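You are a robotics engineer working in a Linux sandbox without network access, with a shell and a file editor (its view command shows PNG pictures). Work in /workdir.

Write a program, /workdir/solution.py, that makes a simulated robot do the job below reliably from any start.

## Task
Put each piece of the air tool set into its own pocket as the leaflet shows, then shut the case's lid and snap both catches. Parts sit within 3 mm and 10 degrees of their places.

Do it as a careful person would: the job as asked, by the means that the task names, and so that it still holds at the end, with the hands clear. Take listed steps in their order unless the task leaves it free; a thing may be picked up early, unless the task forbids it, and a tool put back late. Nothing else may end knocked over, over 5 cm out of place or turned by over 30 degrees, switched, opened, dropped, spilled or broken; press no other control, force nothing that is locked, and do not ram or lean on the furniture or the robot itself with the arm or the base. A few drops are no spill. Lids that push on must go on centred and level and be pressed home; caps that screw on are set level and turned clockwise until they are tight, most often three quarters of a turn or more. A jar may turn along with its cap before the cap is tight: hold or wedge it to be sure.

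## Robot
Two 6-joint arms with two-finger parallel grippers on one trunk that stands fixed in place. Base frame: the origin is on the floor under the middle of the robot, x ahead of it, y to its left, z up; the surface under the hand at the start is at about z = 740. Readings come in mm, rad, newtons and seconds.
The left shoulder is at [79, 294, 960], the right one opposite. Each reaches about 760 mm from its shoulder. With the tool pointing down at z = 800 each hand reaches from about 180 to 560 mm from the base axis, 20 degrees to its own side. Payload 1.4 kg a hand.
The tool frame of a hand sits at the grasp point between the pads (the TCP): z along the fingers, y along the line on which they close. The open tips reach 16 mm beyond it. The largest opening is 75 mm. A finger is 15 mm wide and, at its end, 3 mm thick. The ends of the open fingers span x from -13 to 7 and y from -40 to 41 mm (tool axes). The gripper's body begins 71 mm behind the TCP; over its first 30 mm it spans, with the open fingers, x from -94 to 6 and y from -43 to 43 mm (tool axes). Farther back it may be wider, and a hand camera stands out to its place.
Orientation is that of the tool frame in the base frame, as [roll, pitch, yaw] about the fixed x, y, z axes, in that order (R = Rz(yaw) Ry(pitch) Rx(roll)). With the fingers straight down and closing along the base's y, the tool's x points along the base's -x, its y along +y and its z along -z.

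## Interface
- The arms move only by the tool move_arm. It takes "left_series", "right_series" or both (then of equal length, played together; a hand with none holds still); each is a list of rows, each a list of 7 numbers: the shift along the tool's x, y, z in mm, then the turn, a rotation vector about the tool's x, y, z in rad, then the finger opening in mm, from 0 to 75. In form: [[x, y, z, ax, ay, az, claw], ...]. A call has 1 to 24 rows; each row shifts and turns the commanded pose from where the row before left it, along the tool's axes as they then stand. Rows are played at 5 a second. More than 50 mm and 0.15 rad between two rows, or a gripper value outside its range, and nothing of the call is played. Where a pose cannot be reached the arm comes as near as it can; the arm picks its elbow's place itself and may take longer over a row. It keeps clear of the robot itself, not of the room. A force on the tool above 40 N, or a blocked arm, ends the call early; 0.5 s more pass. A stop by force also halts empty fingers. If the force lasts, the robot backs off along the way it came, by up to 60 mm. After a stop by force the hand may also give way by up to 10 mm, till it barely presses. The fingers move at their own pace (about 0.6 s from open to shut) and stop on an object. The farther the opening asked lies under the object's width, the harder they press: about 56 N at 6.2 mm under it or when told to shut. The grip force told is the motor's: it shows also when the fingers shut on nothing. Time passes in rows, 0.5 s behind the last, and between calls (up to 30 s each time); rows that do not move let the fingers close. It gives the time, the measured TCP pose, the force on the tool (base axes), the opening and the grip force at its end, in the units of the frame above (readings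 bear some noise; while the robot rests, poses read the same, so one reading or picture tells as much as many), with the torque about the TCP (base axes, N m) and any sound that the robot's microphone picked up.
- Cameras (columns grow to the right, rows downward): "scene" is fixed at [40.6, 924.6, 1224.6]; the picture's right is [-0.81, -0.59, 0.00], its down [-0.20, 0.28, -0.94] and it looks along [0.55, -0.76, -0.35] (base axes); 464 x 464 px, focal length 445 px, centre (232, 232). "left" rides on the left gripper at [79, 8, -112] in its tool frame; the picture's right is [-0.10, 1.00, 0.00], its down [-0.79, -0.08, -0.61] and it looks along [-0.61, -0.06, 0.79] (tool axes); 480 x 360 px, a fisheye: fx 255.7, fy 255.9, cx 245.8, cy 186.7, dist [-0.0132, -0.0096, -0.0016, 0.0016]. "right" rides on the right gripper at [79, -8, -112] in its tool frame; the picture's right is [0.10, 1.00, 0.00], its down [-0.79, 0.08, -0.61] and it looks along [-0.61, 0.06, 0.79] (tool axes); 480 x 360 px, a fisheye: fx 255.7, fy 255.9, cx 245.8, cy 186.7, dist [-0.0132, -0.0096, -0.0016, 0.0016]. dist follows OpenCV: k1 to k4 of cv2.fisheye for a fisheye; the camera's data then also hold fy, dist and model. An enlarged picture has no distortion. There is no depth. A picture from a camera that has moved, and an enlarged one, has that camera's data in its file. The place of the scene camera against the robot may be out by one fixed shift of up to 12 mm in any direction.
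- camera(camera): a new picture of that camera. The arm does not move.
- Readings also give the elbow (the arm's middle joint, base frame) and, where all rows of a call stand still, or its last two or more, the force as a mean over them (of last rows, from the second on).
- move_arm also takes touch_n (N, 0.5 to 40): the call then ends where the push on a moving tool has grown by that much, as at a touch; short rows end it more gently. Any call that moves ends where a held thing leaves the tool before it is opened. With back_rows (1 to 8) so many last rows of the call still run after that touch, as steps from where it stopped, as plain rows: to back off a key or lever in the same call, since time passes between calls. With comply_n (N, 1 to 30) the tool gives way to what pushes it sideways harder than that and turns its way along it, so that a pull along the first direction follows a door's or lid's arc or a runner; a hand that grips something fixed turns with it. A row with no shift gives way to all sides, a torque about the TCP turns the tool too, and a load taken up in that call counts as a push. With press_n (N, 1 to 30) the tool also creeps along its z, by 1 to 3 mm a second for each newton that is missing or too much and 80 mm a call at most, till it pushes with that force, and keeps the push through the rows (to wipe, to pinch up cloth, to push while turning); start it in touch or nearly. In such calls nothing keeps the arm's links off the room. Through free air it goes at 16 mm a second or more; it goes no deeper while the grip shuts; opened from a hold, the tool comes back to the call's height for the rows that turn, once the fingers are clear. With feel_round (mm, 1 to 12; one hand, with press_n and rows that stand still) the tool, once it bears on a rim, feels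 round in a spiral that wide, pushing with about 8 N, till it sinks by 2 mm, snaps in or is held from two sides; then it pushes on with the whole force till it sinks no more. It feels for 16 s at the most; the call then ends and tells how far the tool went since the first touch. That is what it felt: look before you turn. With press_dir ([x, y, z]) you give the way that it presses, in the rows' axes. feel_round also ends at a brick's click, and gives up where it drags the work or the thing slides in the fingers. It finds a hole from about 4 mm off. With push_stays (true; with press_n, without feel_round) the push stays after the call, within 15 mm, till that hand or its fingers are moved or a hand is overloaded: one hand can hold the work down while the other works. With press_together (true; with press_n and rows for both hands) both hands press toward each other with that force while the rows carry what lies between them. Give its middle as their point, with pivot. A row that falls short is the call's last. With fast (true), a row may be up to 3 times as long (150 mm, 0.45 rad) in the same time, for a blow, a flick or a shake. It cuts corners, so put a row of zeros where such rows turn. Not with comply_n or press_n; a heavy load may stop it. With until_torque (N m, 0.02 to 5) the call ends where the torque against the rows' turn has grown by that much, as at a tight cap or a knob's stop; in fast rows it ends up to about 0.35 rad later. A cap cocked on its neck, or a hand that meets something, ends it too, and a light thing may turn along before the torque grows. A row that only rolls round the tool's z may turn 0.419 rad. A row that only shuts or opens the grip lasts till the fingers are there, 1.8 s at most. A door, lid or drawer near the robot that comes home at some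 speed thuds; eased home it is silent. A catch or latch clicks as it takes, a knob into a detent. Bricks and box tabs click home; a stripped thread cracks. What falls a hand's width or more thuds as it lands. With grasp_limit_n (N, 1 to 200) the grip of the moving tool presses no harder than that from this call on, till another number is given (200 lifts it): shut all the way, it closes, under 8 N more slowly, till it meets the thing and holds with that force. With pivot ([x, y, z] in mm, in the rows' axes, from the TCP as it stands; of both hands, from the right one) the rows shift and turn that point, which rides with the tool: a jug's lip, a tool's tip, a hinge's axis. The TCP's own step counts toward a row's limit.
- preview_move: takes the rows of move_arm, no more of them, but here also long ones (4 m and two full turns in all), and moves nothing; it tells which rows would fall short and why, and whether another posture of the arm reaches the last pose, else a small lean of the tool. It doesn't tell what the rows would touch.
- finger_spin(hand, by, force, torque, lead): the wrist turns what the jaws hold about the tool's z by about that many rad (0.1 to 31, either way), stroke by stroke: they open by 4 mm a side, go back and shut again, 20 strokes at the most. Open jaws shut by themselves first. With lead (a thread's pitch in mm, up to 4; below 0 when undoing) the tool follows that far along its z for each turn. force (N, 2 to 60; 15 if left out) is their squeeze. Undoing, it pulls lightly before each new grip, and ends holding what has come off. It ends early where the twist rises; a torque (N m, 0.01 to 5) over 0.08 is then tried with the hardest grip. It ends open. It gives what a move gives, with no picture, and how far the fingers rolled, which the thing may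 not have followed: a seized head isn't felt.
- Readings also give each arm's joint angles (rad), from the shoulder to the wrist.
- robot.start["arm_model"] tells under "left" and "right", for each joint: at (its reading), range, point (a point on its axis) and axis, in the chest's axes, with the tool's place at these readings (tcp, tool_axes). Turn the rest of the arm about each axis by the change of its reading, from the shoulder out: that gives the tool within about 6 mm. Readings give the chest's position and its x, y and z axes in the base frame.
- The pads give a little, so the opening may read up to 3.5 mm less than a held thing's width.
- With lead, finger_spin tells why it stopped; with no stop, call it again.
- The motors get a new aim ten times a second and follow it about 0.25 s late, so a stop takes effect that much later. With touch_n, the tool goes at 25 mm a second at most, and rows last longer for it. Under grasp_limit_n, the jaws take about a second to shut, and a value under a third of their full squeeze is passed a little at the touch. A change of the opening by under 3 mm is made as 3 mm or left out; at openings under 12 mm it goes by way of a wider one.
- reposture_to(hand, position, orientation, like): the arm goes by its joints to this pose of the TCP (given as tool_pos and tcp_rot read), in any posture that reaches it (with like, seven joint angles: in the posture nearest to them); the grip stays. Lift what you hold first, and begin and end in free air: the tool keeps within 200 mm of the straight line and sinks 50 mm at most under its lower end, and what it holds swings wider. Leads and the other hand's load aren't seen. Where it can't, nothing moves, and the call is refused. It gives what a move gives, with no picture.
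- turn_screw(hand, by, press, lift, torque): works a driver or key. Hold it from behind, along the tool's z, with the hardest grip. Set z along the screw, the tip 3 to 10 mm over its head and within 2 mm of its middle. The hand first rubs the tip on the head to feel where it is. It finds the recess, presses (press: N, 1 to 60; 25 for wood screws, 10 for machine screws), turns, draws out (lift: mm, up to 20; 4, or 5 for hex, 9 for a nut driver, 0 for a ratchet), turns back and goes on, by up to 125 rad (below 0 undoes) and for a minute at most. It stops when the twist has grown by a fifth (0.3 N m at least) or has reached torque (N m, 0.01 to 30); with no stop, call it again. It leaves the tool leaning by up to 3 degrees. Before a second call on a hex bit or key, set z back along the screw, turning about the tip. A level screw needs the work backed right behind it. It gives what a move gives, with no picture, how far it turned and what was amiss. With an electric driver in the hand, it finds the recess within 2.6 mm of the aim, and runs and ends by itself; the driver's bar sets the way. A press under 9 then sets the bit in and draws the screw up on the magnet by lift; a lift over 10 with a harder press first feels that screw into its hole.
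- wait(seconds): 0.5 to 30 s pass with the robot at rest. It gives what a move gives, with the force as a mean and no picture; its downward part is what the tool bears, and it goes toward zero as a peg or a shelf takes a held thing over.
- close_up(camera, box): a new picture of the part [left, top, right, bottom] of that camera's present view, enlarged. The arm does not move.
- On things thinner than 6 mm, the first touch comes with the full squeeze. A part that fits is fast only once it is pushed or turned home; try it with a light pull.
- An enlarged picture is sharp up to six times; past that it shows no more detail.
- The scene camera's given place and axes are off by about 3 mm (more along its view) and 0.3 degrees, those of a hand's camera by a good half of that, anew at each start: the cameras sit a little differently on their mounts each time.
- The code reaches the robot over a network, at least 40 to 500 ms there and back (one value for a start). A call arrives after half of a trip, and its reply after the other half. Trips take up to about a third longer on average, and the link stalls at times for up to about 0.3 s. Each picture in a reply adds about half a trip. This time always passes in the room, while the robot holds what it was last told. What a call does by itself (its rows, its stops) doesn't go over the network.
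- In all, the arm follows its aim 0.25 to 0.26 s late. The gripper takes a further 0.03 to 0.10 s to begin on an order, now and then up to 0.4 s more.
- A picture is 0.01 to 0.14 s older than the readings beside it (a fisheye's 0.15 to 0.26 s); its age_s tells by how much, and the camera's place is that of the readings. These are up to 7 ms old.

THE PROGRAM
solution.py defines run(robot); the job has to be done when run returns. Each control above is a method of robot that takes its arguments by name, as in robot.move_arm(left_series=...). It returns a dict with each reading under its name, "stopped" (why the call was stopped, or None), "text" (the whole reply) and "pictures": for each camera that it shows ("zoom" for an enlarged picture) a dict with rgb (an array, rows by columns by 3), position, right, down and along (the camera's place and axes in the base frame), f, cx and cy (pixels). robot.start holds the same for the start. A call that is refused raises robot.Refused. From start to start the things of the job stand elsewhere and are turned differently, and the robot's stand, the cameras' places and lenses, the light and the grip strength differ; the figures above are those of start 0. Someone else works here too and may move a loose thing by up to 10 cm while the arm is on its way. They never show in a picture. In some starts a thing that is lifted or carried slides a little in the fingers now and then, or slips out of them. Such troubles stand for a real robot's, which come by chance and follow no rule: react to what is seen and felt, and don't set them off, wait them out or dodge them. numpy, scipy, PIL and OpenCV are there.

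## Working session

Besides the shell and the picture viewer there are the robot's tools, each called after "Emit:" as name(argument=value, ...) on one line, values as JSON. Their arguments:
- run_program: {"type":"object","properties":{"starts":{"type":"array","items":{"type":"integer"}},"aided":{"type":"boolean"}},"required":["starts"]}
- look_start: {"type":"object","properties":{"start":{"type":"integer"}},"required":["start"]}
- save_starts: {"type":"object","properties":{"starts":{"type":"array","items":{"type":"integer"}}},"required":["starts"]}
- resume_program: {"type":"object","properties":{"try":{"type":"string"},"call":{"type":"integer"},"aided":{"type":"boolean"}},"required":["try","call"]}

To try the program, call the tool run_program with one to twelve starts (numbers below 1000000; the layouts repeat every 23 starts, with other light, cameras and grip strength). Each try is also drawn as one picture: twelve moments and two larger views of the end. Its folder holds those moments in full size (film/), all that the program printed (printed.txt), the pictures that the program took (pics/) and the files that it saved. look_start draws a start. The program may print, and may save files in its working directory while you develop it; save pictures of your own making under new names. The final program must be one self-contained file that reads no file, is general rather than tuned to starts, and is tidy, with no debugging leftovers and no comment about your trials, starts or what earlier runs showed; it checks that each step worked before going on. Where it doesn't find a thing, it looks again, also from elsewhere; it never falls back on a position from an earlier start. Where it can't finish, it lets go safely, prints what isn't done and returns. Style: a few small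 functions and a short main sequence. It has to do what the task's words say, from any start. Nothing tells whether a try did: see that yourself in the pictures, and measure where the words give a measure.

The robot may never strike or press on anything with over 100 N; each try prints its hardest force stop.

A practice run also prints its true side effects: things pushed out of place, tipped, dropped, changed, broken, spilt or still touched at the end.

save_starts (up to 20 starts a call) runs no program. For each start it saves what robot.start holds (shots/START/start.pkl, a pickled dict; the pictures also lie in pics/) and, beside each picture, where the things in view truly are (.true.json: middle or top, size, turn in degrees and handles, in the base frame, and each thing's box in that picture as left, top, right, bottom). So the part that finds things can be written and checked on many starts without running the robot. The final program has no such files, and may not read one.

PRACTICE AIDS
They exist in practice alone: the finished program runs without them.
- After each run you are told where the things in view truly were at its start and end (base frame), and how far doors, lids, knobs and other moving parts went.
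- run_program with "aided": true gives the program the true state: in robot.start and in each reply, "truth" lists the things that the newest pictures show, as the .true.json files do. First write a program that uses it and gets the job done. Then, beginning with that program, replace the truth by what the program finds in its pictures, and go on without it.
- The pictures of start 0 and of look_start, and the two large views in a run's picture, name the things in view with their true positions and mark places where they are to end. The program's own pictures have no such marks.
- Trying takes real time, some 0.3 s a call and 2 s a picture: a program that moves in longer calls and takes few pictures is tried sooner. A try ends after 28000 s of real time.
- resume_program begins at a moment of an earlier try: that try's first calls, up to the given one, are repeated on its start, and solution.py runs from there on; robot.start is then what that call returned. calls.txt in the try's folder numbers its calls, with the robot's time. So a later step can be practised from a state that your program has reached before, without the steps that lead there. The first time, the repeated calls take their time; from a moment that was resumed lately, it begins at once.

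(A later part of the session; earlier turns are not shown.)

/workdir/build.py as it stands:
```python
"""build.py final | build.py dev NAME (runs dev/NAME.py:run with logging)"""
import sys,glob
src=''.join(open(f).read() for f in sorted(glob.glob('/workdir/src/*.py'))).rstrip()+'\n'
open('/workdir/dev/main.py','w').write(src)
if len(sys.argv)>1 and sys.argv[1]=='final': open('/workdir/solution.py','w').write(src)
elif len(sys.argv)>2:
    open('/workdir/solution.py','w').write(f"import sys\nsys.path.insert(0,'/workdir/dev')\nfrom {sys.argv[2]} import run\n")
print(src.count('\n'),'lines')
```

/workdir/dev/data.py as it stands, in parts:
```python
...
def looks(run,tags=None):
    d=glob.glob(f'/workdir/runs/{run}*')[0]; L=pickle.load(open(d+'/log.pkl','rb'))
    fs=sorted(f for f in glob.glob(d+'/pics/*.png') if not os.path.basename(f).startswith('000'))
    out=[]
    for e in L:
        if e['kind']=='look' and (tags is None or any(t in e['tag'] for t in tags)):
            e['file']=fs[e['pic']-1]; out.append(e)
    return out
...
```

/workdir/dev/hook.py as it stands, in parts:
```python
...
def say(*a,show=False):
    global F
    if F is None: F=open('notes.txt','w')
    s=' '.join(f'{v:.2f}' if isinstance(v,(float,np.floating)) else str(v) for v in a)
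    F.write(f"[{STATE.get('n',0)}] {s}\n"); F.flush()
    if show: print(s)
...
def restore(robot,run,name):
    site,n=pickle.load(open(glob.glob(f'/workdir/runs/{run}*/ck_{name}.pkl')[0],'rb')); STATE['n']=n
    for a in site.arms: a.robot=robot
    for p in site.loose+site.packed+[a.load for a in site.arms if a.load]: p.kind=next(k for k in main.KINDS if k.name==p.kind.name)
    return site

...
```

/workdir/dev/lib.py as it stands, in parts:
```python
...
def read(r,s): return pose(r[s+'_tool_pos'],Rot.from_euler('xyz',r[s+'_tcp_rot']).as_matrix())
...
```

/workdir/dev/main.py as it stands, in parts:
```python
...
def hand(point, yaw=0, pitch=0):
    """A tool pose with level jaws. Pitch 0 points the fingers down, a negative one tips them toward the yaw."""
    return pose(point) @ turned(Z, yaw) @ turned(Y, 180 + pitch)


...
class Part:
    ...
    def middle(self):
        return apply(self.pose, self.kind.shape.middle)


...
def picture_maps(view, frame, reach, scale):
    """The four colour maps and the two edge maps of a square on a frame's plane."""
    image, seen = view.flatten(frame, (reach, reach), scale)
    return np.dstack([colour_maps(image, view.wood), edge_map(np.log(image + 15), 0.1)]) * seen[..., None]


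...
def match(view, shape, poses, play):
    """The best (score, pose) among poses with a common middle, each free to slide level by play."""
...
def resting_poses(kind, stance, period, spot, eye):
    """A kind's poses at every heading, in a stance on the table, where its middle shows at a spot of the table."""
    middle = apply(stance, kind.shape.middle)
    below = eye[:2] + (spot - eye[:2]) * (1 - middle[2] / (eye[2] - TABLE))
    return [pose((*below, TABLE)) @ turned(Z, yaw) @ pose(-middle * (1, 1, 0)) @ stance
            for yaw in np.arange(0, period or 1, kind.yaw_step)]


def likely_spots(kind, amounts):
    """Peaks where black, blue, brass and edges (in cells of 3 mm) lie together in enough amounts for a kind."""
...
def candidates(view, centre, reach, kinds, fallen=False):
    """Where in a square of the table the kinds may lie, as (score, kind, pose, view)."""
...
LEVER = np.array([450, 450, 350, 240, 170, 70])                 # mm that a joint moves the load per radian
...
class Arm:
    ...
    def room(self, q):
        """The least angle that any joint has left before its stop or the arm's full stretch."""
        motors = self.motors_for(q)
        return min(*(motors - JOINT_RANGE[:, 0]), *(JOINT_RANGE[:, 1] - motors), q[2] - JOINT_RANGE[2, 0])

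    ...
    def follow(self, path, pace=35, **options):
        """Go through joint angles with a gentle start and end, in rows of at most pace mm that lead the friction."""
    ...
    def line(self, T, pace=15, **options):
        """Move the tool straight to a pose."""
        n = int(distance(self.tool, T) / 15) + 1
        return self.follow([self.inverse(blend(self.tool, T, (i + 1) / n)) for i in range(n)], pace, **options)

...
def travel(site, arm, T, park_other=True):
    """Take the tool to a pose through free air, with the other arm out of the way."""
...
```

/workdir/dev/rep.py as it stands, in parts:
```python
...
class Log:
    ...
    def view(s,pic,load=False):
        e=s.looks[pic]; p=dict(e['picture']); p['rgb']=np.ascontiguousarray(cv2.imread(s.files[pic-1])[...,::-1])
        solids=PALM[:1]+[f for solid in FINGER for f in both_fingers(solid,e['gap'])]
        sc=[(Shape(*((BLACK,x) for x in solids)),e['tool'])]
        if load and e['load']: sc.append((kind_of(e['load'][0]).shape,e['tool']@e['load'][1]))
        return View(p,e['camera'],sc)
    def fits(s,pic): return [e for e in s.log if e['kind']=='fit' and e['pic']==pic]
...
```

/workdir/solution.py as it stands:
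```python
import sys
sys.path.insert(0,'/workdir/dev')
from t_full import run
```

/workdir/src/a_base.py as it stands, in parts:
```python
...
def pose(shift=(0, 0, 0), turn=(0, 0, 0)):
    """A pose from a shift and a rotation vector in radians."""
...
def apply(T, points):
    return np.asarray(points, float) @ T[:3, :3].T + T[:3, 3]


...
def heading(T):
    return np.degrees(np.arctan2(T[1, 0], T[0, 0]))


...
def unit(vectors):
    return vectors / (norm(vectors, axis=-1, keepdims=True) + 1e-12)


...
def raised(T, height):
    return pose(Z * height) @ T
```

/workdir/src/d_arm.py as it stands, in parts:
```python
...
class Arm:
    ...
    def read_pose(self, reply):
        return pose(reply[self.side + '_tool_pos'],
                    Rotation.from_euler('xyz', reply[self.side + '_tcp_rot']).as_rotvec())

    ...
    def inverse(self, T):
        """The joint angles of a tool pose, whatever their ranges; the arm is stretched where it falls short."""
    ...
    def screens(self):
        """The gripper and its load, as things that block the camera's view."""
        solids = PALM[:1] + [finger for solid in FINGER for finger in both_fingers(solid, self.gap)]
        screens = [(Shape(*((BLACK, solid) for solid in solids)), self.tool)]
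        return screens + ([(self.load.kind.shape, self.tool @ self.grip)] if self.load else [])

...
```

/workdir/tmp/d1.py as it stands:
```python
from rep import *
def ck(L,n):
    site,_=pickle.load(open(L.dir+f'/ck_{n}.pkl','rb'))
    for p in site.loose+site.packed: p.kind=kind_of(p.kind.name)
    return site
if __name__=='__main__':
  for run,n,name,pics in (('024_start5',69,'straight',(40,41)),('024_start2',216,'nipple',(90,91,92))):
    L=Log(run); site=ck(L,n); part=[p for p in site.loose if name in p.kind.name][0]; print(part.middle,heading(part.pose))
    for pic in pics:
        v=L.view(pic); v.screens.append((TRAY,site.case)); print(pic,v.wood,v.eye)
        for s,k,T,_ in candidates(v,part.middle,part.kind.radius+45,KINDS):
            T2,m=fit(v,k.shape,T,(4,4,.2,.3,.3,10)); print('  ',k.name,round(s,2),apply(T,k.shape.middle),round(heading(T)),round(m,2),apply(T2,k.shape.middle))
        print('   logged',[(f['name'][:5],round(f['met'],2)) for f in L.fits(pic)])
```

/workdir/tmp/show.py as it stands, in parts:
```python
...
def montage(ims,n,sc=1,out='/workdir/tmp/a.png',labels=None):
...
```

```bash
cd /workdir && cat > tmp/d4.py <<'EOF'
from d1 import *
import re
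rows=[]
for d in sorted(glob.glob('/workdir/runs/025*')):
    L=Log(os.path.basename(d)); site=ck(L,69); arms={a.side:a for a in site.arms}
    notes=open(d+'/notes.txt').read()
    for m in re.finditer(r'\[(\d+)\]  INSERT.*\n.*load pic (\d+).*\n.*miss \[(.*?)\].*\n.*miss \[(.*?)\] z (\S+)',notes):
        p=int(m[2]); a,b=L.looks[p],L.looks[p+1]; arm=arms[a['side']]
        c1=[f for f in L.fits(p) if f['name']=='case'][-1]['T']; c2=[f for f in L.fits(p+1) if f['name']=='case'][-1]['T']
        miss=np.array(m[4].split(),float); grip=b['load'][1]
        place=inv(c2)@b['tool']@grip@inv(pose(miss[:3],np.radians(miss[3:])))
        aim=c1@place@inv(grip); here=raised(aim,(b['tool']@grip)[2,3]-(aim@grip)[2,3])
        dq=(arm.inverse(b['tool'])-arm.inverse(here))*LEVER; mv=(arm.inverse(b['tool'])-arm.inverse(a['tool']))*LEVER
        e1=(b['tool']@grip)[:2,3]-(here@grip)[:2,3]; e2=(apply(c1,place[:3,3])-apply(c2,place[:3,3]))[:2]
        w=unit((aim[:3,3]-arm.base)[:2]); R=np.array([w,(-w[1],w[0])])
        rows.append(np.r_[R@miss[:2],R@e1,R@e2,dq,float(m[5])]); 
        if len(rows)%3==0: print(d[-7:],a['side'][0],a['load'][0][:5],'miss',rows[-1][:2],'ctl',rows[-1][2:4],'vis',rows[-1][4:6],'dq',dq,'mv',mv,m[5])
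rows=np.array(rows); print(len(rows),rows.mean(0),rows.std(0),sep='\n')
EOF
./py tmp/d4.py
```

```text
start01 l tee c miss [-0.6  0.2] ctl [-0.3 -0.1] vis [-0.4  0.3] dq [ 0.3 -3.2  5.  -2.9  0.1 -0. ] mv [  1.2  12.9  14.  -15.9   1.2   0.4] 0.33
start02 l elbow miss [-1.3  0.2] ctl [-1.  0.] vis [-0.3  0.2] dq [0.2 0.1 0.  0.9 0.1 0.1] mv [  0.1  16.4  10.3 -12.8   0.2  -0.4] -2.63
start02 l blow  miss [15.9 -1.6] ctl [13.6 -9.2] vis [1.4 2.8] dq [  4.3  -1.3  10.2 -21.6  -3.4   0.3] mv [ -1.2  -7.6  19.  -25.6  -1.   -0.2] 39.24
start16 l strai miss [0.4 0.1] ctl [0.7 0.1] vis [-0.3 -0.1] dq [-0.7  1.3 -1.9  0.8 -0.5 -0.1] mv [  0.   19.1  12.  -20.3  -0.   -0.2] -5.56Traceback (most recent call last):
  File "/workdir/tmp/d4.py", line 5, in <module>
    L=Log(os.path.basename(d)); site=ck(L,69); arms={a.side:a for a in site.arms}
                                     ~~^^^^^^
  File "/workdir/tmp/d1.py", line 3, in ck
    site,_=pickle.load(open(L.dir+f'/ck_{n}.pkl','rb'))
                       ~~~~^^^^^^^^^^^^^^^^^^^^^^^^^^^
FileNotFoundError: [Errno 2] No such file or directory: '/workdir/runs/025_start22/ck_69.pkl'
```

```bash
cd /workdir && sed -i "s#    site,_=pickle.load(open(L.dir+f'/ck_{n}.pkl','rb'))#    n=min((int(f.split('ck_')[1][:-4]) for f in glob.glob(L.dir+'/ck_*')),key=lambda k:abs(k-n)); site,_=pickle.load(open(L.dir+f'/ck_{n}.pkl','rb'))#" tmp/d1.py && sed -i 's/if len(rows)%3==0:/if float(m[5])>30: rows.pop(); continue\n        if abs(rows[-1][:2]).max()>1.8:/' tmp/d4.py && ./py tmp/d4.py; X='load pic' ./n 025_start9 | sed -n '/PICK hex/,/Setback: the hex reducer does/p' | grep -v 'z [12][0-9]\.' | cut -c1-140 | tail -17
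```

```text
start02 l tee c miss [-0.5  2.7] ctl [0.8 1.8] vis [-1.3  0.9] dq [-0.5  1.  -1.8  0.7  1.  -0. ] mv [ -0.9  15.7   6.6 -12.5  -0.6  -0.1] 0.14
start22 l tire  miss [-3.1  0.8] ctl [-2.3 -0.8] vis [-0.8  1.6] dq [ 0.7 -1.2  1.6  0.9  0.1 -0.1] mv [  1.6  21.9   7.5 -14.9  -0.3  -0.1] -4.68
_start4 l elbow miss [-1.9  0.7] ctl [-1.7 -0. ] vis [-0.2  0.8] dq [-0.2 -1.1  1.1  1.1 -0.3  0.1] mv [ 1.5 17.8  2.5 -9.7  0.7  0.8] -2.47
_start4 r tee c miss [ 3.7 -0.8] ctl [ 3.6 -1.1] vis [0.1 0.3] dq [-0.9  1.3 -0.6 -3.4  0.1 -0.1] mv [ -2.3  12.5  11.3 -16.6  -0.4  -0.2] 0.43
_start4 l tire  miss [-4.6  1.4] ctl [-4.   1.3] vis [-0.5  0.1] dq [-0.7 -0.6  1.6  2.7  0.2 -0.1] mv [ -2.3   7.6  15.7 -12.5   0.5  -0.6] -2.50
_start4 l blow  miss [0.8 2.2] ctl [-0.3 -0.9] vis [1.1 3.1] dq [ 0.8 -2.   3.2 -1.5  0.1 -0.1] mv [ -0.2  10.1   9.3 -12.7  -0.   -0.5] 1.99
_start4 r steel miss [ 9.9 -3. ] ctl [10.  -0.4] vis [-0.1 -2.6] dq [  0.8   4.5   4.5 -17.2   1.7  -0.2] mv [  4.   30.3   5.  -29.7   2.3   0.5] -0.01
_start5 l elbow miss [2.2 0.5] ctl [ 2.  -0.1] vis [0.2 0.5] dq [ 0.6  2.3 -3.4  0.3  0.6 -0.1] mv [  1.6  15.6   4.5 -14.7   0.1  -0.2] 0.28
_start5 l tee c miss [2.2 1. ] ctl [1.9 0.8] vis [0.3 0.2] dq [-1.1  0.6 -0.7 -1.5 -0.6 -0.4] mv [  0.6  15.2   6.7 -14.8   0.6   0. ] 0.49
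_start5 l tire  miss [ 2.4 -0.7] ctl [ 2.5 -1.3] vis [-0.1  0.5] dq [ 1.2  1.7 -3.1 -0.4  0.3  0.2] mv [  3.9  18.6  -1.6 -12.4   1.    0.8] -0.91
_start5 l blow  miss [7.4 1.3] ctl [7.  1.1] vis [0.4 0.1] dq [ -0.5  -0.4   4.1 -10.1   0.4  -0.3] mv [  0.9   6.4  10.9 -20.7   0.7  -0. ] 3.51
_start5 r steel miss [-2.7  1.5] ctl [-0.2 -1.6] vis [ 0.2 -1.6] dq [-0.8  0.4 -0.7  0.7  0.7 -0.1] mv [ -1.8  14.6  10.8 -13.8  -0.8  -0.7] -1.52
_start9 l strai miss [3.2 1.9] ctl [3.1 2. ] vis [ 0.1 -0.1] dq [-0.6  0.3 -0.3 -2.7  0.9 -0. ] mv [ -0.   14.5   7.5 -16.1  -0.3  -0.4] 0.11
_start9 l tee c miss [0.9 2.4] ctl [ 0.5 -0.3] vis [0.5 2.7] dq [ 0.5 -1.3  2.1 -1.8  0.2  0.1] mv [  2.1  10.    8.5 -13.1   0.2  -0. ] 0.15
_start9 l tire  miss [-2.9 -0. ] ctl [-3.3 -0.2] vis [0.3 0.2] dq [ 0.7  0.6 -0.4  3.1  0.2  0.2] mv [ -0.2  15.7   9.6 -12.3   0.7   0.5] -4.21
_start9 l blow  miss [-3.2 -0.6] ctl [-2.8 -0.5] vis [-0.4  0. ] dq [ 0.5 -2.3  2.7  1.   0.1  0.1] mv [  0.   12.6  12.9 -14.4  -0.2   0.1] -7.12
_start9 r hex r miss [-1.9  0.7] ctl [-1.8 -1.1] vis [ 0.2 -0.1] dq [-1.4 -2.4  3.4 -0.8 -0.2  0.1] mv [  1.4  14.9   9.7 -14.5  -0.5   0.3] -0.70
_start9 r quick miss [ 2.1 -1.6] ctl [3.5 0.4] vis [-0.9 -0.3] dq [ 0.   4.1 -6.2  1.  -0.3  0.2] mv [  1.4  14.3   9.1 -15.1   0.5   0.2] 0.30
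47
[ 0.2  0.1  0.5 -0.1 -0.2  0.1  0.1 -0.2  0.8 -1.1  0.3 -0.  -3.4]
[2.5 1.1 2.3 0.8 0.5 0.9 0.7 1.8 2.7 3.3 0.6 0.2 3.5]
[536] SEATED pic 186 quick coupler met 0.72 [ 0.2 -0.2 0. ] mid [ -11.7 -111.9 6.5] TRUE [ -8. -112. 6.] yaw 32 tilt 0 case [502
[538] again pic 187 quick coupler (array([-0.2, -0.1, -0. ]), 0)
[538] PICK quick coupler right [ 433.4 -452.5 762. ] z0 0.00 yaw -20 pitch 0 w 25.40 t 973.00
[545] INSERT yaw 19 pitch 0 q [0.42, 0.9, 1.32, 0.93, 1.57, 0.1] z -15.50
[550] case met 0.74 miss [ 2.6 -0.5 15.8 -0.1 0. -0.1] z 0.30 znom 0.47 mid [ -56.2 -110.6 22.3] TRUE [ -53. -111. 22.] yaw 12 tilt 0 case [
[555] case met 0.66 miss [ 0.4 -0.2 -0.3 -0.3 0.3 0. ] z -15.80 znom -15.42 mid [ -58.1 -111.6 6.2] TRUE [ -55. -112. 6.] yaw 12 tilt 0 case
[559] SEATED pic 194 quick coupler met 0.78 [ 0.4 -0.3 0. ] mid [ -58.5 -111.9 6.5] TRUE [ -55. -112. 6.] yaw 12 tilt 0 case [502
[562] RELOCATE pic 195 left met 0.95 [500.3 -12.4] -1.38
[565] SWING left 108.00 -1 gap 49.70
[567] reply: None ['heard: thud']
[571] RELOCATE pic 196 left met 0.67 [500.2 -13.2] -1.37
[576] reply: None ['heard: click']
[577] SNAPPED
[582] RELOCATE pic 198 right met 0.52 [500.3 -13.6] -1.38
[587] reply: None ['heard: click']
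[588] SNAPPED
[590] real 905.66 cpu 139.28 calls 590 pics 198
```

```bash
cd /workdir && cat > tmp/d5.py <<'EOF'
from d1 import *
rows=[]
for d in sorted(glob.glob('/workdir/runs/025*')):
    L=Log(os.path.basename(d)); site=ck(L,69); arms={a.side:a for a in site.arms}
    M=[e for e in L.log if e['kind']=='move']
    for o,a,b in zip(M,M[1:],M[2:]):
        if a['kw'].get('touch_n')==18 and not a['r']['stopped']:
            side='left' if 'left_series' in a['kw'] else 'right'; arm=arms[side]; T0,T1,T2=(arm.read_pose(e['r']) for e in(o,a,b)); r=b['kw'][side+'_series'][0]
            c=(arm.inverse(T1@pose(r[:3],r[3:6]))-arm.inverse(T1))*LEVER; g=(arm.inverse(T2)-arm.inverse(T1))*LEVER; prev=(arm.inverse(T1)-arm.inverse(T0))*LEVER
            e=(T2-T1@pose(r[:3],r[3:6]))[:3,3]
            rows.append(np.r_[g-c,e])
            if len(rows)%5==0: print('prev',prev,'cmd',c,'got',g,'err',e)
rows=np.array(rows); print(len(rows),rows.mean(0),rows.std(0),sep='\n')
EOF
./py tmp/d5.py;  X='load pic' ./n 025_start9 330 480| grep -v 'z [12][0-9]\.' | cut -c1-140 | sed -n '/hex/,$p' | tail -24
```

```text
prev [  0.5  32.    6.7 -20.7   0.2  -0.3] cmd [ 0.1  6.5  0.  -4.1 -0.5  0. ] got [-0.7  6.6  0.1 -4.6 -0.7  0. ] err [ 0.2  0.3 -0.2]
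prev [ -3.5  15.6  10.5 -11.7  -1.2  -2.1] cmd [ 0.4  6.  -1.4 -2.3  0.3 -0. ] got [ 0.2  6.7 -0.9 -1.3  0.1 -0. ] err [-1.7 -0.7 -1.3]
prev [  0.1  15.7   7.6 -14.1  -0.3  -0.5] cmd [-1.4  5.9  0.3 -3.1  0.4 -0. ] got [-0.3  7.6  0.5 -3.8  0.6 -0. ] err [-0.1 -0.9 -1.5]
prev [  0.9   8.3  10.9 -13.    0.6   0. ] cmd [ 1.   7.   0.6 -3.8  0.5  0.1] got [ 2.3  8.8  1.5 -4.2  0.6  0.1] err [-0.7 -1.7 -2.2]
prev [  0.2  20.4   4.8 -13.3  -0.1  -0.1] cmd [-0.3  4.9  3.5 -5.7  0.  -0. ] got [-0.1  5.8  1.9 -4.9  0.1 -0. ] err [0.5 0.  0.1]
prev [ -0.3  16.7   8.8 -13.9   0.9   0.7] cmd [-0.3  8.5 -1.3 -2.6  0.3 -0.1] got [ 0.6 10.7 -0.  -2.8  0.9  0.1] err [-2.2 -0.9 -2.9]
prev [ -0.3  40.4  15.6 -32.4   1.2   0.6] cmd [ 2.4  4.6  3.3 -5.5 -0.1  0.4] got [ 2.1  4.3  4.2 -5.3  0.7  0.2] err [-1.  -1.2 -0.1]
prev [ -1.2  20.7   3.1 -11.7   0.6  -0.2] cmd [ 1.1  4.9  2.  -3.4  0.1 -0.1] got [ 1.8  4.2  3.2 -4.9  0.9 -0.1] err [ 0.3  0.4 -0.1]
prev [  2.6  30.4  12.1 -25.6   1.4  -1.1] cmd [ 1.   3.8  3.3 -5.3 -0.1  0.2] got [ 0.9  6.6  7.3 -8.5  0.2  0.1] err [-2.2 -0.2 -5.1]
prev [  4.   25.2   1.  -15.6  -0.1   0.5] cmd [-0.1  7.7  0.5 -4.  -0.4 -0.1] got [ 0.4  6.2  0.6 -3.8  0.   0.1] err [ 0.3 -0.   0.8]
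prev [  2.   22.7   4.9 -14.7   0.2   0.1] cmd [ 0.4  4.3  2.7 -3.2 -0.6 -0. ] got [-0.3  2.   4.8 -3.8 -1.3  0. ] err [-0.7  0.1  0.6]
prev [  0.3  26.5  19.2 -27.6   0.2   0.4] cmd [ 0.8  7.6  0.3 -2.7  0.   0.6] got [ 0.5 10.3  1.  -1.9 -0.   0.7] err [-2.7 -0.7 -2.7]
prev [  0.7  32.5   1.4 -17.2   1.6   1.3] cmd [ 0.3  4.   4.3 -4.9  1.4  0. ] got [ 1.4  3.2  5.7 -5.9  2.3  0.1] err [0.2 0.5 0.2]
prev [  2.   22.9  15.7 -23.5   0.    0.3] cmd [ 0.1  7.2  0.7 -2.9  0.3 -0. ] got [ 0.8  6.8  2.  -3.1  0.4 -0.1] err [-0.7  0.9 -0.4]
70
[ 0.  -0.   0.8 -0.4  0.   0.  -0.4 -0.2 -0.4]
[0.7 2.  1.7 1.5 0.4 0.2 1.4 0.7 2.1]
[373] again pic 134 hex reducer (array([-0.9, -5.2, 0. ]), 49)
[373] >> Setback: the hex reducer keeps moving.
[374] SWING left 15 108.00 gap 49.90
[382] RELOCATE pic 135 left met 0.97 [500. -13.5] -1.49
[385] SWING left 108.00 15 gap 49.90
[390] again pic 136 hex reducer (array([ 7.9, 7.6, -0. ]), 9)
[393] again pic 138 hex reducer (array([-2. , -0.3, -0. ]), 0)
[393] PICK hex reducer right [ 729.4 -113.9 755. ] z0 0.00 yaw 32 pitch -55 w 13.20 t 730.80
[400] SET DOWN [ 531.8 -250. ] 0.00
[405] SWING left 15 108.00 gap 49.90
[414] again pic 142 hex reducer (array([-3.6, -0.6, -0. ]), 4)
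[414] PICK hex reducer right [ 528.2 -250.6 755. ] z0 0.00 yaw 4 pitch -15 w 20.60 t 778.30
[421] INSERT yaw 59 pitch -15 q [0.5, 0.73, 1.63, 0.55, 1.44, -0.5] z -3.95
[426] case met 0.76 miss [-2. -0.3 3.3 0. -0.1 -0.2] z -0.70 znom -0.00 mid [-59.2 -73.7 14.3] TRUE [-57. -75. 15.] yaw 120 tilt 0 case [502
[431] case met 0.75 miss [-1.8 -0.3 3.6 -0.3 0.2 -0.2] z -0.32 znom -0.11 mid [-59.2 -73.5 14.7] TRUE [-57. -74. 15.] yaw 120 tilt 1 case [5
[436] case met 0.73 miss [ 0.5 0.3 1.9 -0.1 -0.1 -0. ] z -2.08 znom -2.09 mid [-58.5 -71.3 12.9] TRUE [-56. -72. 13.] yaw 120 tilt 0 case [5
[441] case met 0.75 miss [-1. 0.6 3.2 0.3 0.4 0. ] z -0.75 znom -2.24 mid [-59.4 -72.4 14.3] TRUE [-56. -72. 13.] yaw 120 tilt 0 case [502.0
[446] case met 0.76 miss [ 1.3 -1. 6. -0.2 0.1 0. ] z 2.02 znom 0.02 mid [-57. -71.2 17. ] TRUE [-53. -70. 15.] yaw 120 tilt 0 case [502.0
[451] case met 0.74 miss [-2.3 3.5 4.5 0.5 0.6 0.3] z 0.55 znom -0.05 mid [-62.5 -72. 15.6] TRUE [-60. -72. 15.] yaw 120 tilt 1 case [502.0
[456] case met 0.74 miss [ 0.7 -0.8 1.9 0.1 0.1 -0.2] z -2.00 znom -2.21 mid [-57.4 -71.6 13. ] TRUE [-55. -72. 13.] yaw 120 tilt 0 case [50
[461] case met 0.76 miss [-0.8 -0.7 3.4 -0.2 0.2 -0.1] z -0.51 znom -2.12 mid [-58.3 -72.8 14.5] TRUE [-55. -72. 13.] yaw 120 tilt 0 case [5
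[466] case met 0.76 miss [ 1.8 -0.9 6. -0. -0. -0. ] z 2.00 znom 0.04 mid [-56.9 -70.8 17. ] TRUE [-53. -70. 15.] yaw 120 tilt 0 case [502.0
[471] case met 0.75 miss [-0.7 0.7 2.3 -0.1 0.4 0.3] z -1.67 znom -2.23 mid [-59.4 -72. 13.4] TRUE [-57. -72. 13.] yaw 120 tilt 1 case [502.
[476] case met 0.74 miss [-0.4 -0.1 3.6 -0.1 0.2 0.2] z -0.35 znom -2.07 mid [-58.7 -72.2 14.7] TRUE [-55. -71. 13.] yaw 120 tilt 0 case [50
```

```bash
cd /workdir && cat > dev/t_settle.py <<'EOF'
from hook import *
from main import *
def err(arm,T): return (arm.tool-T)[:3,3]
def slow(arm,dq,n,still=1): arm.run([arm.command+dq*(i+1)/n for i in range(n)],still=still)
@wrap
def run(robot):
    site=restore(robot,'015','cal'); arm=site.arms[0]; rng=np.random.default_rng(1); R={}
    def rec(k,T): R.setdefault(k,[]).append(np.r_[err(arm,T),(arm.q-arm.inverse(T))*LEVER])
    for i in range(12):
        T=hand((rng.uniform(330,520),rng.uniform(150,350),830),rng.uniform(-90,40),rng.choice([0,0,-15,-28]))
        if arm.room(arm.inverse(T))<.1: continue
        goal=arm.inverse(T); travel(site,arm,raised(T,25))
        arm.line(raised(T,10),4); arm.line(T,2,still=1); rec('line2',T)
        off=goal-arm.q
        for k in range(2):
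            arm.follow([arm.inverse(raised(T,10))+off,goal+off],2,still=1); rec(f'retry{k}',T); off+=(goal-arm.q)*(1 if k==0 else .7)
        arm.line(raised(T,25),8); arm.line(raised(T,5),4,still=1); rec('short',raised(T,5)); slow(arm,goal-arm.q,6); rec('slow6',T)
        arm.line(raised(T,25),8); arm.line(raised(T,6),4,still=1); slow(arm,(goal-arm.q)*.65,4); slow(arm,(goal-arm.q),4); rec('two',T)
        slow(arm,(goal-arm.q),2); rec('three',T); slow(arm,(goal-arm.q),2); rec('four',T); slow(arm,(goal-arm.q),2); rec('five',T)
        slow(arm,arm.inverse(raised(T,-6))-goal,5); rec('ondown',raised(T,-6))
    for k,v in R.items(): v=np.array(v); say(k,'mean',v.mean(0),'rms',np.sqrt((v**2).mean(0)),show=True)
    pickle.dump(R,open('R.pkl','wb'))
EOF
python3 build.py dev t_settle
```

```text
1477 lines
```

Emit:
resume_program(try="015_start0", call=67, aided=true)

```text
start 0: the program ran to its end; ended at 530 s after 193 calls; force stops 0; side effects: none; picture: runs/026_start0/film.png
truly, at the start (base frame, mm): blow gun middle [572.0, 222.0, 751.0], turned -126.0 degrees; dial gauge middle [402.0, -404.0, 752.0], turned -106.0 degrees; thread tape roll middle [334.0, -261.0, 749.0], turned 45.0 degrees; tire chuck middle [381.0, 187.0, 749.0], turned -83.0 degrees; quick coupler middle [438.0, -474.0, 762.0], turned -139.0 degrees; hex reducer middle [502.0, -338.0, 755.0], turned -112.0 degrees; quick coupler middle [422.0, -235.0, 762.0], turned 79.0 degrees; hex reducer middle [388.0, -562.0, 755.0], turned -29.0 degrees; steel nipple middle [533.0, -224.0, 760.0], turned 174.0 degrees; steel nipple middle [477.0, -286.0, 760.0], turned 15.0 degrees; steel nipple middle [352.0, -470.0, 760.0], turned -169.0 degrees; tee connector middle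 [309.0, 181.0, 748.0], turned -68.0 degrees; elbow connector middle [483.0, 343.0, 748.0], turned 121.0 degrees; straight connector middle [313.0, 79.0, 748.0], turned 123.0 degrees; left case catch middle [346.0, 35.0, 757.0], turned to 60.0 degrees (shut 0.0, open 60.0); air tool case middle [452.0, -50.0, 752.0], turned -90.0 degrees
truly, at the end (base frame, mm): blow gun middle [572.0, 222.0, 751.0], turned -126.0 degrees; dial gauge middle [402.0, -404.0, 752.0], turned -106.0 degrees; thread tape roll middle [334.0, -261.0, 749.0], turned 45.0 degrees; tire chuck middle [381.0, 187.0, 749.0], turned -83.0 degrees; quick coupler middle [438.0, -474.0, 762.0], turned -139.0 degrees; hex reducer middle [502.0, -338.0, 755.0], turned -112.0 degrees; quick coupler middle [422.0, -235.0, 762.0], turned 79.0 degrees; hex reducer middle [388.0, -562.0, 755.0], turned -29.0 degrees; steel nipple middle [533.0, -224.0, 760.0], turned 174.0 degrees; steel nipple middle [477.0, -286.0, 760.0], turned 15.0 degrees; steel nipple middle [352.0, -470.0, 760.0], turned -169.0 degrees; tee connector middle [309.0, 181.0, 748.0], turned -68.0 degrees; elbow connector middle [483.0, 343.0, 748.0], turned 121.0 degrees; straight connector middle [313.0, 79.0, 748.0], turned 123.0 degrees; left case catch middle [346.0, 35.0, 757.0], turned to 60.0 degrees (shut 0.0, open 60.0); air tool case middle [452.0, -50.0, 752.0], turned -90.0 degrees
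truly, parts that move: left case catch turns from 0 (shut) to 60 (open) degrees: 60 at the start, 60 to 60 on the way, 60 at the end; clear case lid turns from 0 (shut) to 108 (open) degrees: 108 at the start, 108 to 108 on the way, 108 at the end; right case catch turns from 0 (shut) to 60 (open) degrees: 60 at the start, 60 to 60 on the way, 60 at the end
line2 mean [ 0.5 -0.1  0.8  0.1 -1.4  0.4 -0.6  0.1  0.1] rms [0.7 0.5 1.2 0.7 2.3 2.  1.5 0.3 0.2]
retry0 mean [ 0.1  0.2 -0.4 -0.5  0.6 -0.1 -0.1 -0.2 -0.1] rms [0.5 0.6 0.7 1.  1.9 1.4 0.8 0.4 0.3]
retry1 mean [-0.2 -0.3 -0.   0.6 -0.2  0.3 -0.1  0.2  0.1] rms [0.5 0.5 0.5 1.1 1.7 2.3 1.6 0.6 0.3]
short mean [ 0.9  0.1  1.1 -0.3 -1.2 -0.4 -0.1 -0.  -0. ] rms [1.  0.6 1.4 0.7 1.8 1.7 1.1 0.4 0.2]
slow6 mean [-0.6 -0.  -0.7 -0.1  0.5  0.7 -0.3 -0.1 -0. ] rms [0.9 0.5 1.1 0.7 1.6 1.3 0.8 0.4 0.2]
two mean [-0.5  0.1 -0.7  0.2  0.4  0.6 -0.1  0.2 -0. ] rms [0.8 0.8 1.  1.  1.2 0.9 0.7 0.2 0.1]
three mean [-0.8  0.2 -1.5  0.1  1.6  0.5 -0.1  0.2 -0. ] rms [1.  0.8 1.7 0.8 1.8 1.  0.7 0.3 0.2]
four mean [-0.8  0.1 -1.6  0.   1.7  0.6 -0.3  0.1 -0. ] rms [1.1 0.7 1.8 0.8 2.  1.7 1.4 0.2 0.2]
five mean [-0.2  0.2 -1.5 -0.1  1.8  0.3 -0.6  0.1 -0.1] rms [0.8 0.4 1.7 0.6 2.  1.7 1.3 0.3 0.1]
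ondown mean [ 1.9 -0.   2.9 -0.  -2.2 -2.   0.9  0.1 -0. ] rms [2.2 0.5 3.1 0.7 3.  2.8 1.5 0.3 0.1]
real 122.33 cpu 3.32 calls 260 pics 0
```

```bash
cd /workdir && ./py - <<'EOF'
from d1 import *
A,B,C,D=Log('025_start4'),Log('025_start7'),Log('025_start5'),Log('025_start9')
p=[k for k,e in D.looks.items() if e['n']==436][0]
ims=[A.view(98),B.view(58),C.view(164),C.view(165),C.view(178),C.view(220),D.view(p),D.view(p+2)]
montage([v.picture['rgb'] for v in ims],4,.7)
print([t for t in C.looks[220]['truth'] if 'gauge' in t['name']])
for L,n,name,pics in ((A,247,'nipple',(98,99)),(B,125,'chuck',(58,59))):
    site=ck(L,n); part=[p for p in site.loose if name in p.kind.name][0]; print(part.middle,heading(part.pose))
    for pic in pics:
        v=L.view(pic); v.screens.append((TRAY,site.case)); print(pic,v.wood,v.eye)
        for s,k,T,_ in candidates(v,part.middle,part.kind.radius+45,[part.kind]):
            T2,m=fit(v,k.shape,T,(5,5,2,.3,.3,10)); print('  ',k.name,round(s,2),apply(T,k.shape.middle),round(heading(T)),round(m,2),apply(T2,k.shape.middle))
        T2,m=fit(v,part.kind.shape,part.pose,(6,6,3,.3,.3,8),(6,4,2.5,1.5,1,.7,.5)); print('  direct',m,apply(T2,part.kind.shape.middle))
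EOF
```

```text
(672, 1344, 3)
[{'name': 'dial gauge', 'centre': [543.0, -167.0, 774.0], 'size': [50.0, 71.0, 24.0], 'yaw': 88.0, 'tilt': 92, 'foot_top_z': [730.0, 817.0]}]
[ 770.4 -349.5  760.5] 49.271839520780446
98 [146.9 126.5 106.8] [ 625.4 -303.   807.1]
   steel nipple 0.2 [ 752.1 -342.   760.5] 35 0.81 [ 769.  -348.   754.9]
  direct 0.35081878 [ 771.4 -348.9  759.4]
99 [141.8 122.4 103.2] [ 625.4 -303.   807.1]
   steel nipple 0.2 [ 754.2 -341.9  760.5] 35 0.82 [ 770.4 -348.3  754.7]
  direct 0.35941297 [ 772.2 -349.1  759.4]
[305.6 342.8 749. ] -44.59240624804647
58 [188.  169.7 137.6] [266.5 313.5 929.2]
  direct 0.9545988 [303.6 341.2 748.2]
59 [192.  173.3 140.3] [266.5 313.5 929.2]
  direct 0.86029273 [303.7 341.2 748.2]
```

View /workdir/tmp/a.png

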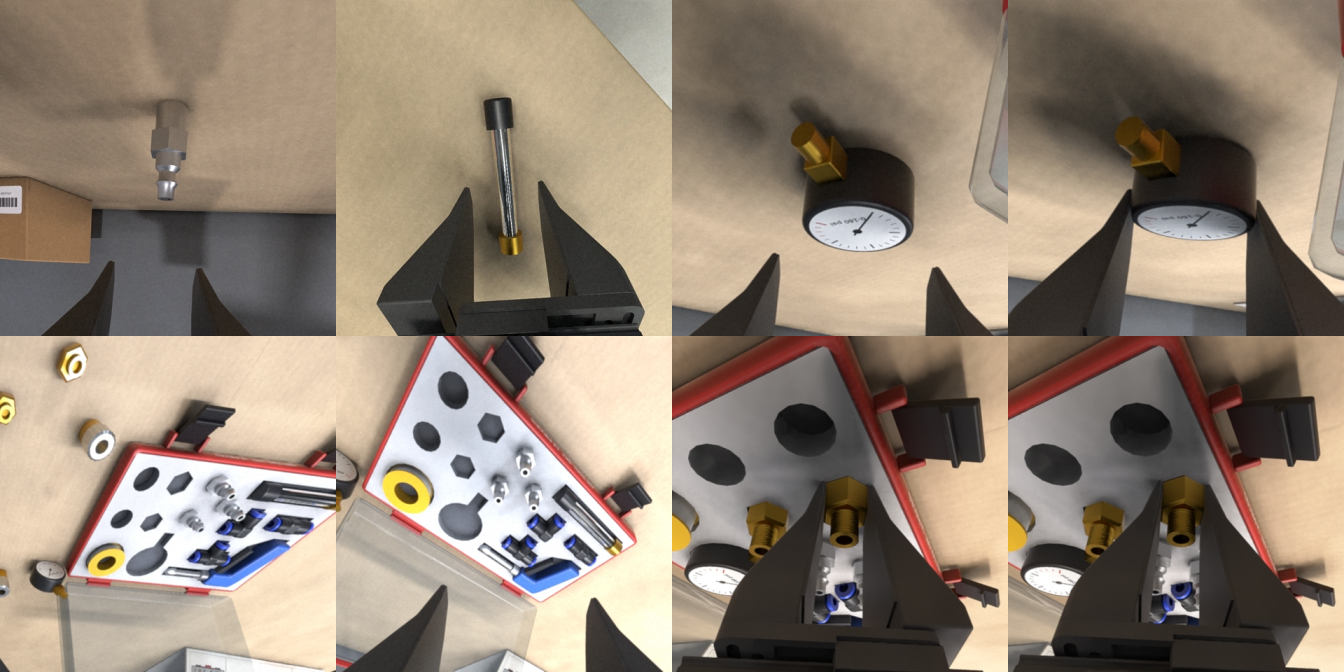

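```bash
cd /workdir && ./py - <<'EOF'
from d1 import *
B,C=Log('025_start7'),Log('025_start5')
for e in C.log:
    if e['kind']=='move' and 390<=e['n']<=395: r=e['r']; print(e['n'],r['time'],len(e['kw']['right_series']),r['right_tool_pos'],r['right_force'],r['right_finger_gap'],r['right_grip_force'],r.get('heard'),r['stopped'])
print(np.array(e['kw']['right_series'])[:1] if 0 else '')
import re
for d in sorted(glob.glob('/workdir/runs/025*')):
    t=open(d+'/notes.txt').read(); out=[]
    for blk in t.split('PICK')[1:]:
        g=np.array([m.split() for m in re.findall(r'grip \[(.*?)\]',blk)],float); gaps=[float(x) for x in re.findall(r'gap (\S+) grip',blk)]
        if len(g)>1: out.append(f"{blk[1:4]}:{norm(g[1,:3]-g[0,:3]):.0f}/{norm(g[1,3:]-g[0,3:]):.0f}")
    print(d[-7:],*out)
site=ck(B,125); part=[p for p in site.loose if 'chuck' in p.kind.name][0]; k=part.kind
v=B.view(58); v.screens.append((TRAY,site.case)); maps=picture_maps(v,pose((*part.middle[:2],TABLE)),k.radius+45,1)
amounts=cv2.blur(np.dstack([maps[...,:3],norm(maps[...,4:],axis=2)]),(3,3))[::3,::3]; print(likely_spots(k,amounts),k.areas,amounts.sum((0,1))*9)
for spot in likely_spots(k,amounts)+part.middle[:2]-k.radius-45: print(spot,match(v,k.shape,resting_poses(k,pose(),360,spot,v.eye),.5*k.radius+6)[0])
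print(match(v,k.shape,[part.pose],10)[0])
EOF
```

```text
390 694.8 10 [626.0, -107.1, 771.9] [-5.8, -2.8, 1.2] 63.4 0.1 None None
391 695.7 2 [626.3, -106.5, 766.2] [-5.7, -3.1, 1.3] 63.4 0.2 None None
392 697.8 3 [628.3, -105.1, 766.9] [-1.3, -0.2, 1.3] 47.6 33.1 None None
393 699.5 6 [621.7, -109.0, 769.8] [7.9, 2.5, -1.3] 47.6 32.4 None None
395 703.9 11 [513.4, -247.6, 815.5] [-0.7, 0.2, 0.0] 0.0 0.1 None stopped in row 9 (right hand): the held thing left the tool; the commanded pose is now the measured one

start01 str:0/0 elb:0/0 tee:0/0 tee:0/0 tir:0/0
start02 str:0/0 elb:0/0 tee:0/0 tir:0/0 blo:0/0 blo:0/0 blo:0/0 blo:4/1 blo:3/1 blo:0/0 blo:0/0
start16 str:0/0
start22 str:0/0 elb:0/0 tee:0/0 tir:0/0 tir:0/0 tir:0/0 tir:0/0 tir:0/0 tir:0/0 tir:0/0
_start4 str:0/0 elb:0/0 tee:0/0 tir:0/0 blo:0/0 blo:0/0 ste:0/0 ste:0/0
_start5 str:0/0 elb:0/0 elb:0/0 tee:0/0 tir:0/0 blo:2/4 blo:0/0 ste:0/0 ste:3/3 ste:0/0 tap:0/0
_start7 str:0/0 elb:0/0 tee:0/0
_start9 str:0/0 elb:0/0 tee:0/0 tir:0/0 blo:0/0 blo:0/0 ste:0/0 ste:0/0 ste:0/0 ste:0/0 tap:0/0 dia:0/0 hex:0/0 hex:0/0 hex:0/0 hex:0/0 qui:0/0 qui:0/0
[[156 153]] [331.2   0.  331.2] [1827.     0.   344.1 3948.6]
[360.9 395.1] 0.13622548
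0.6022883
```

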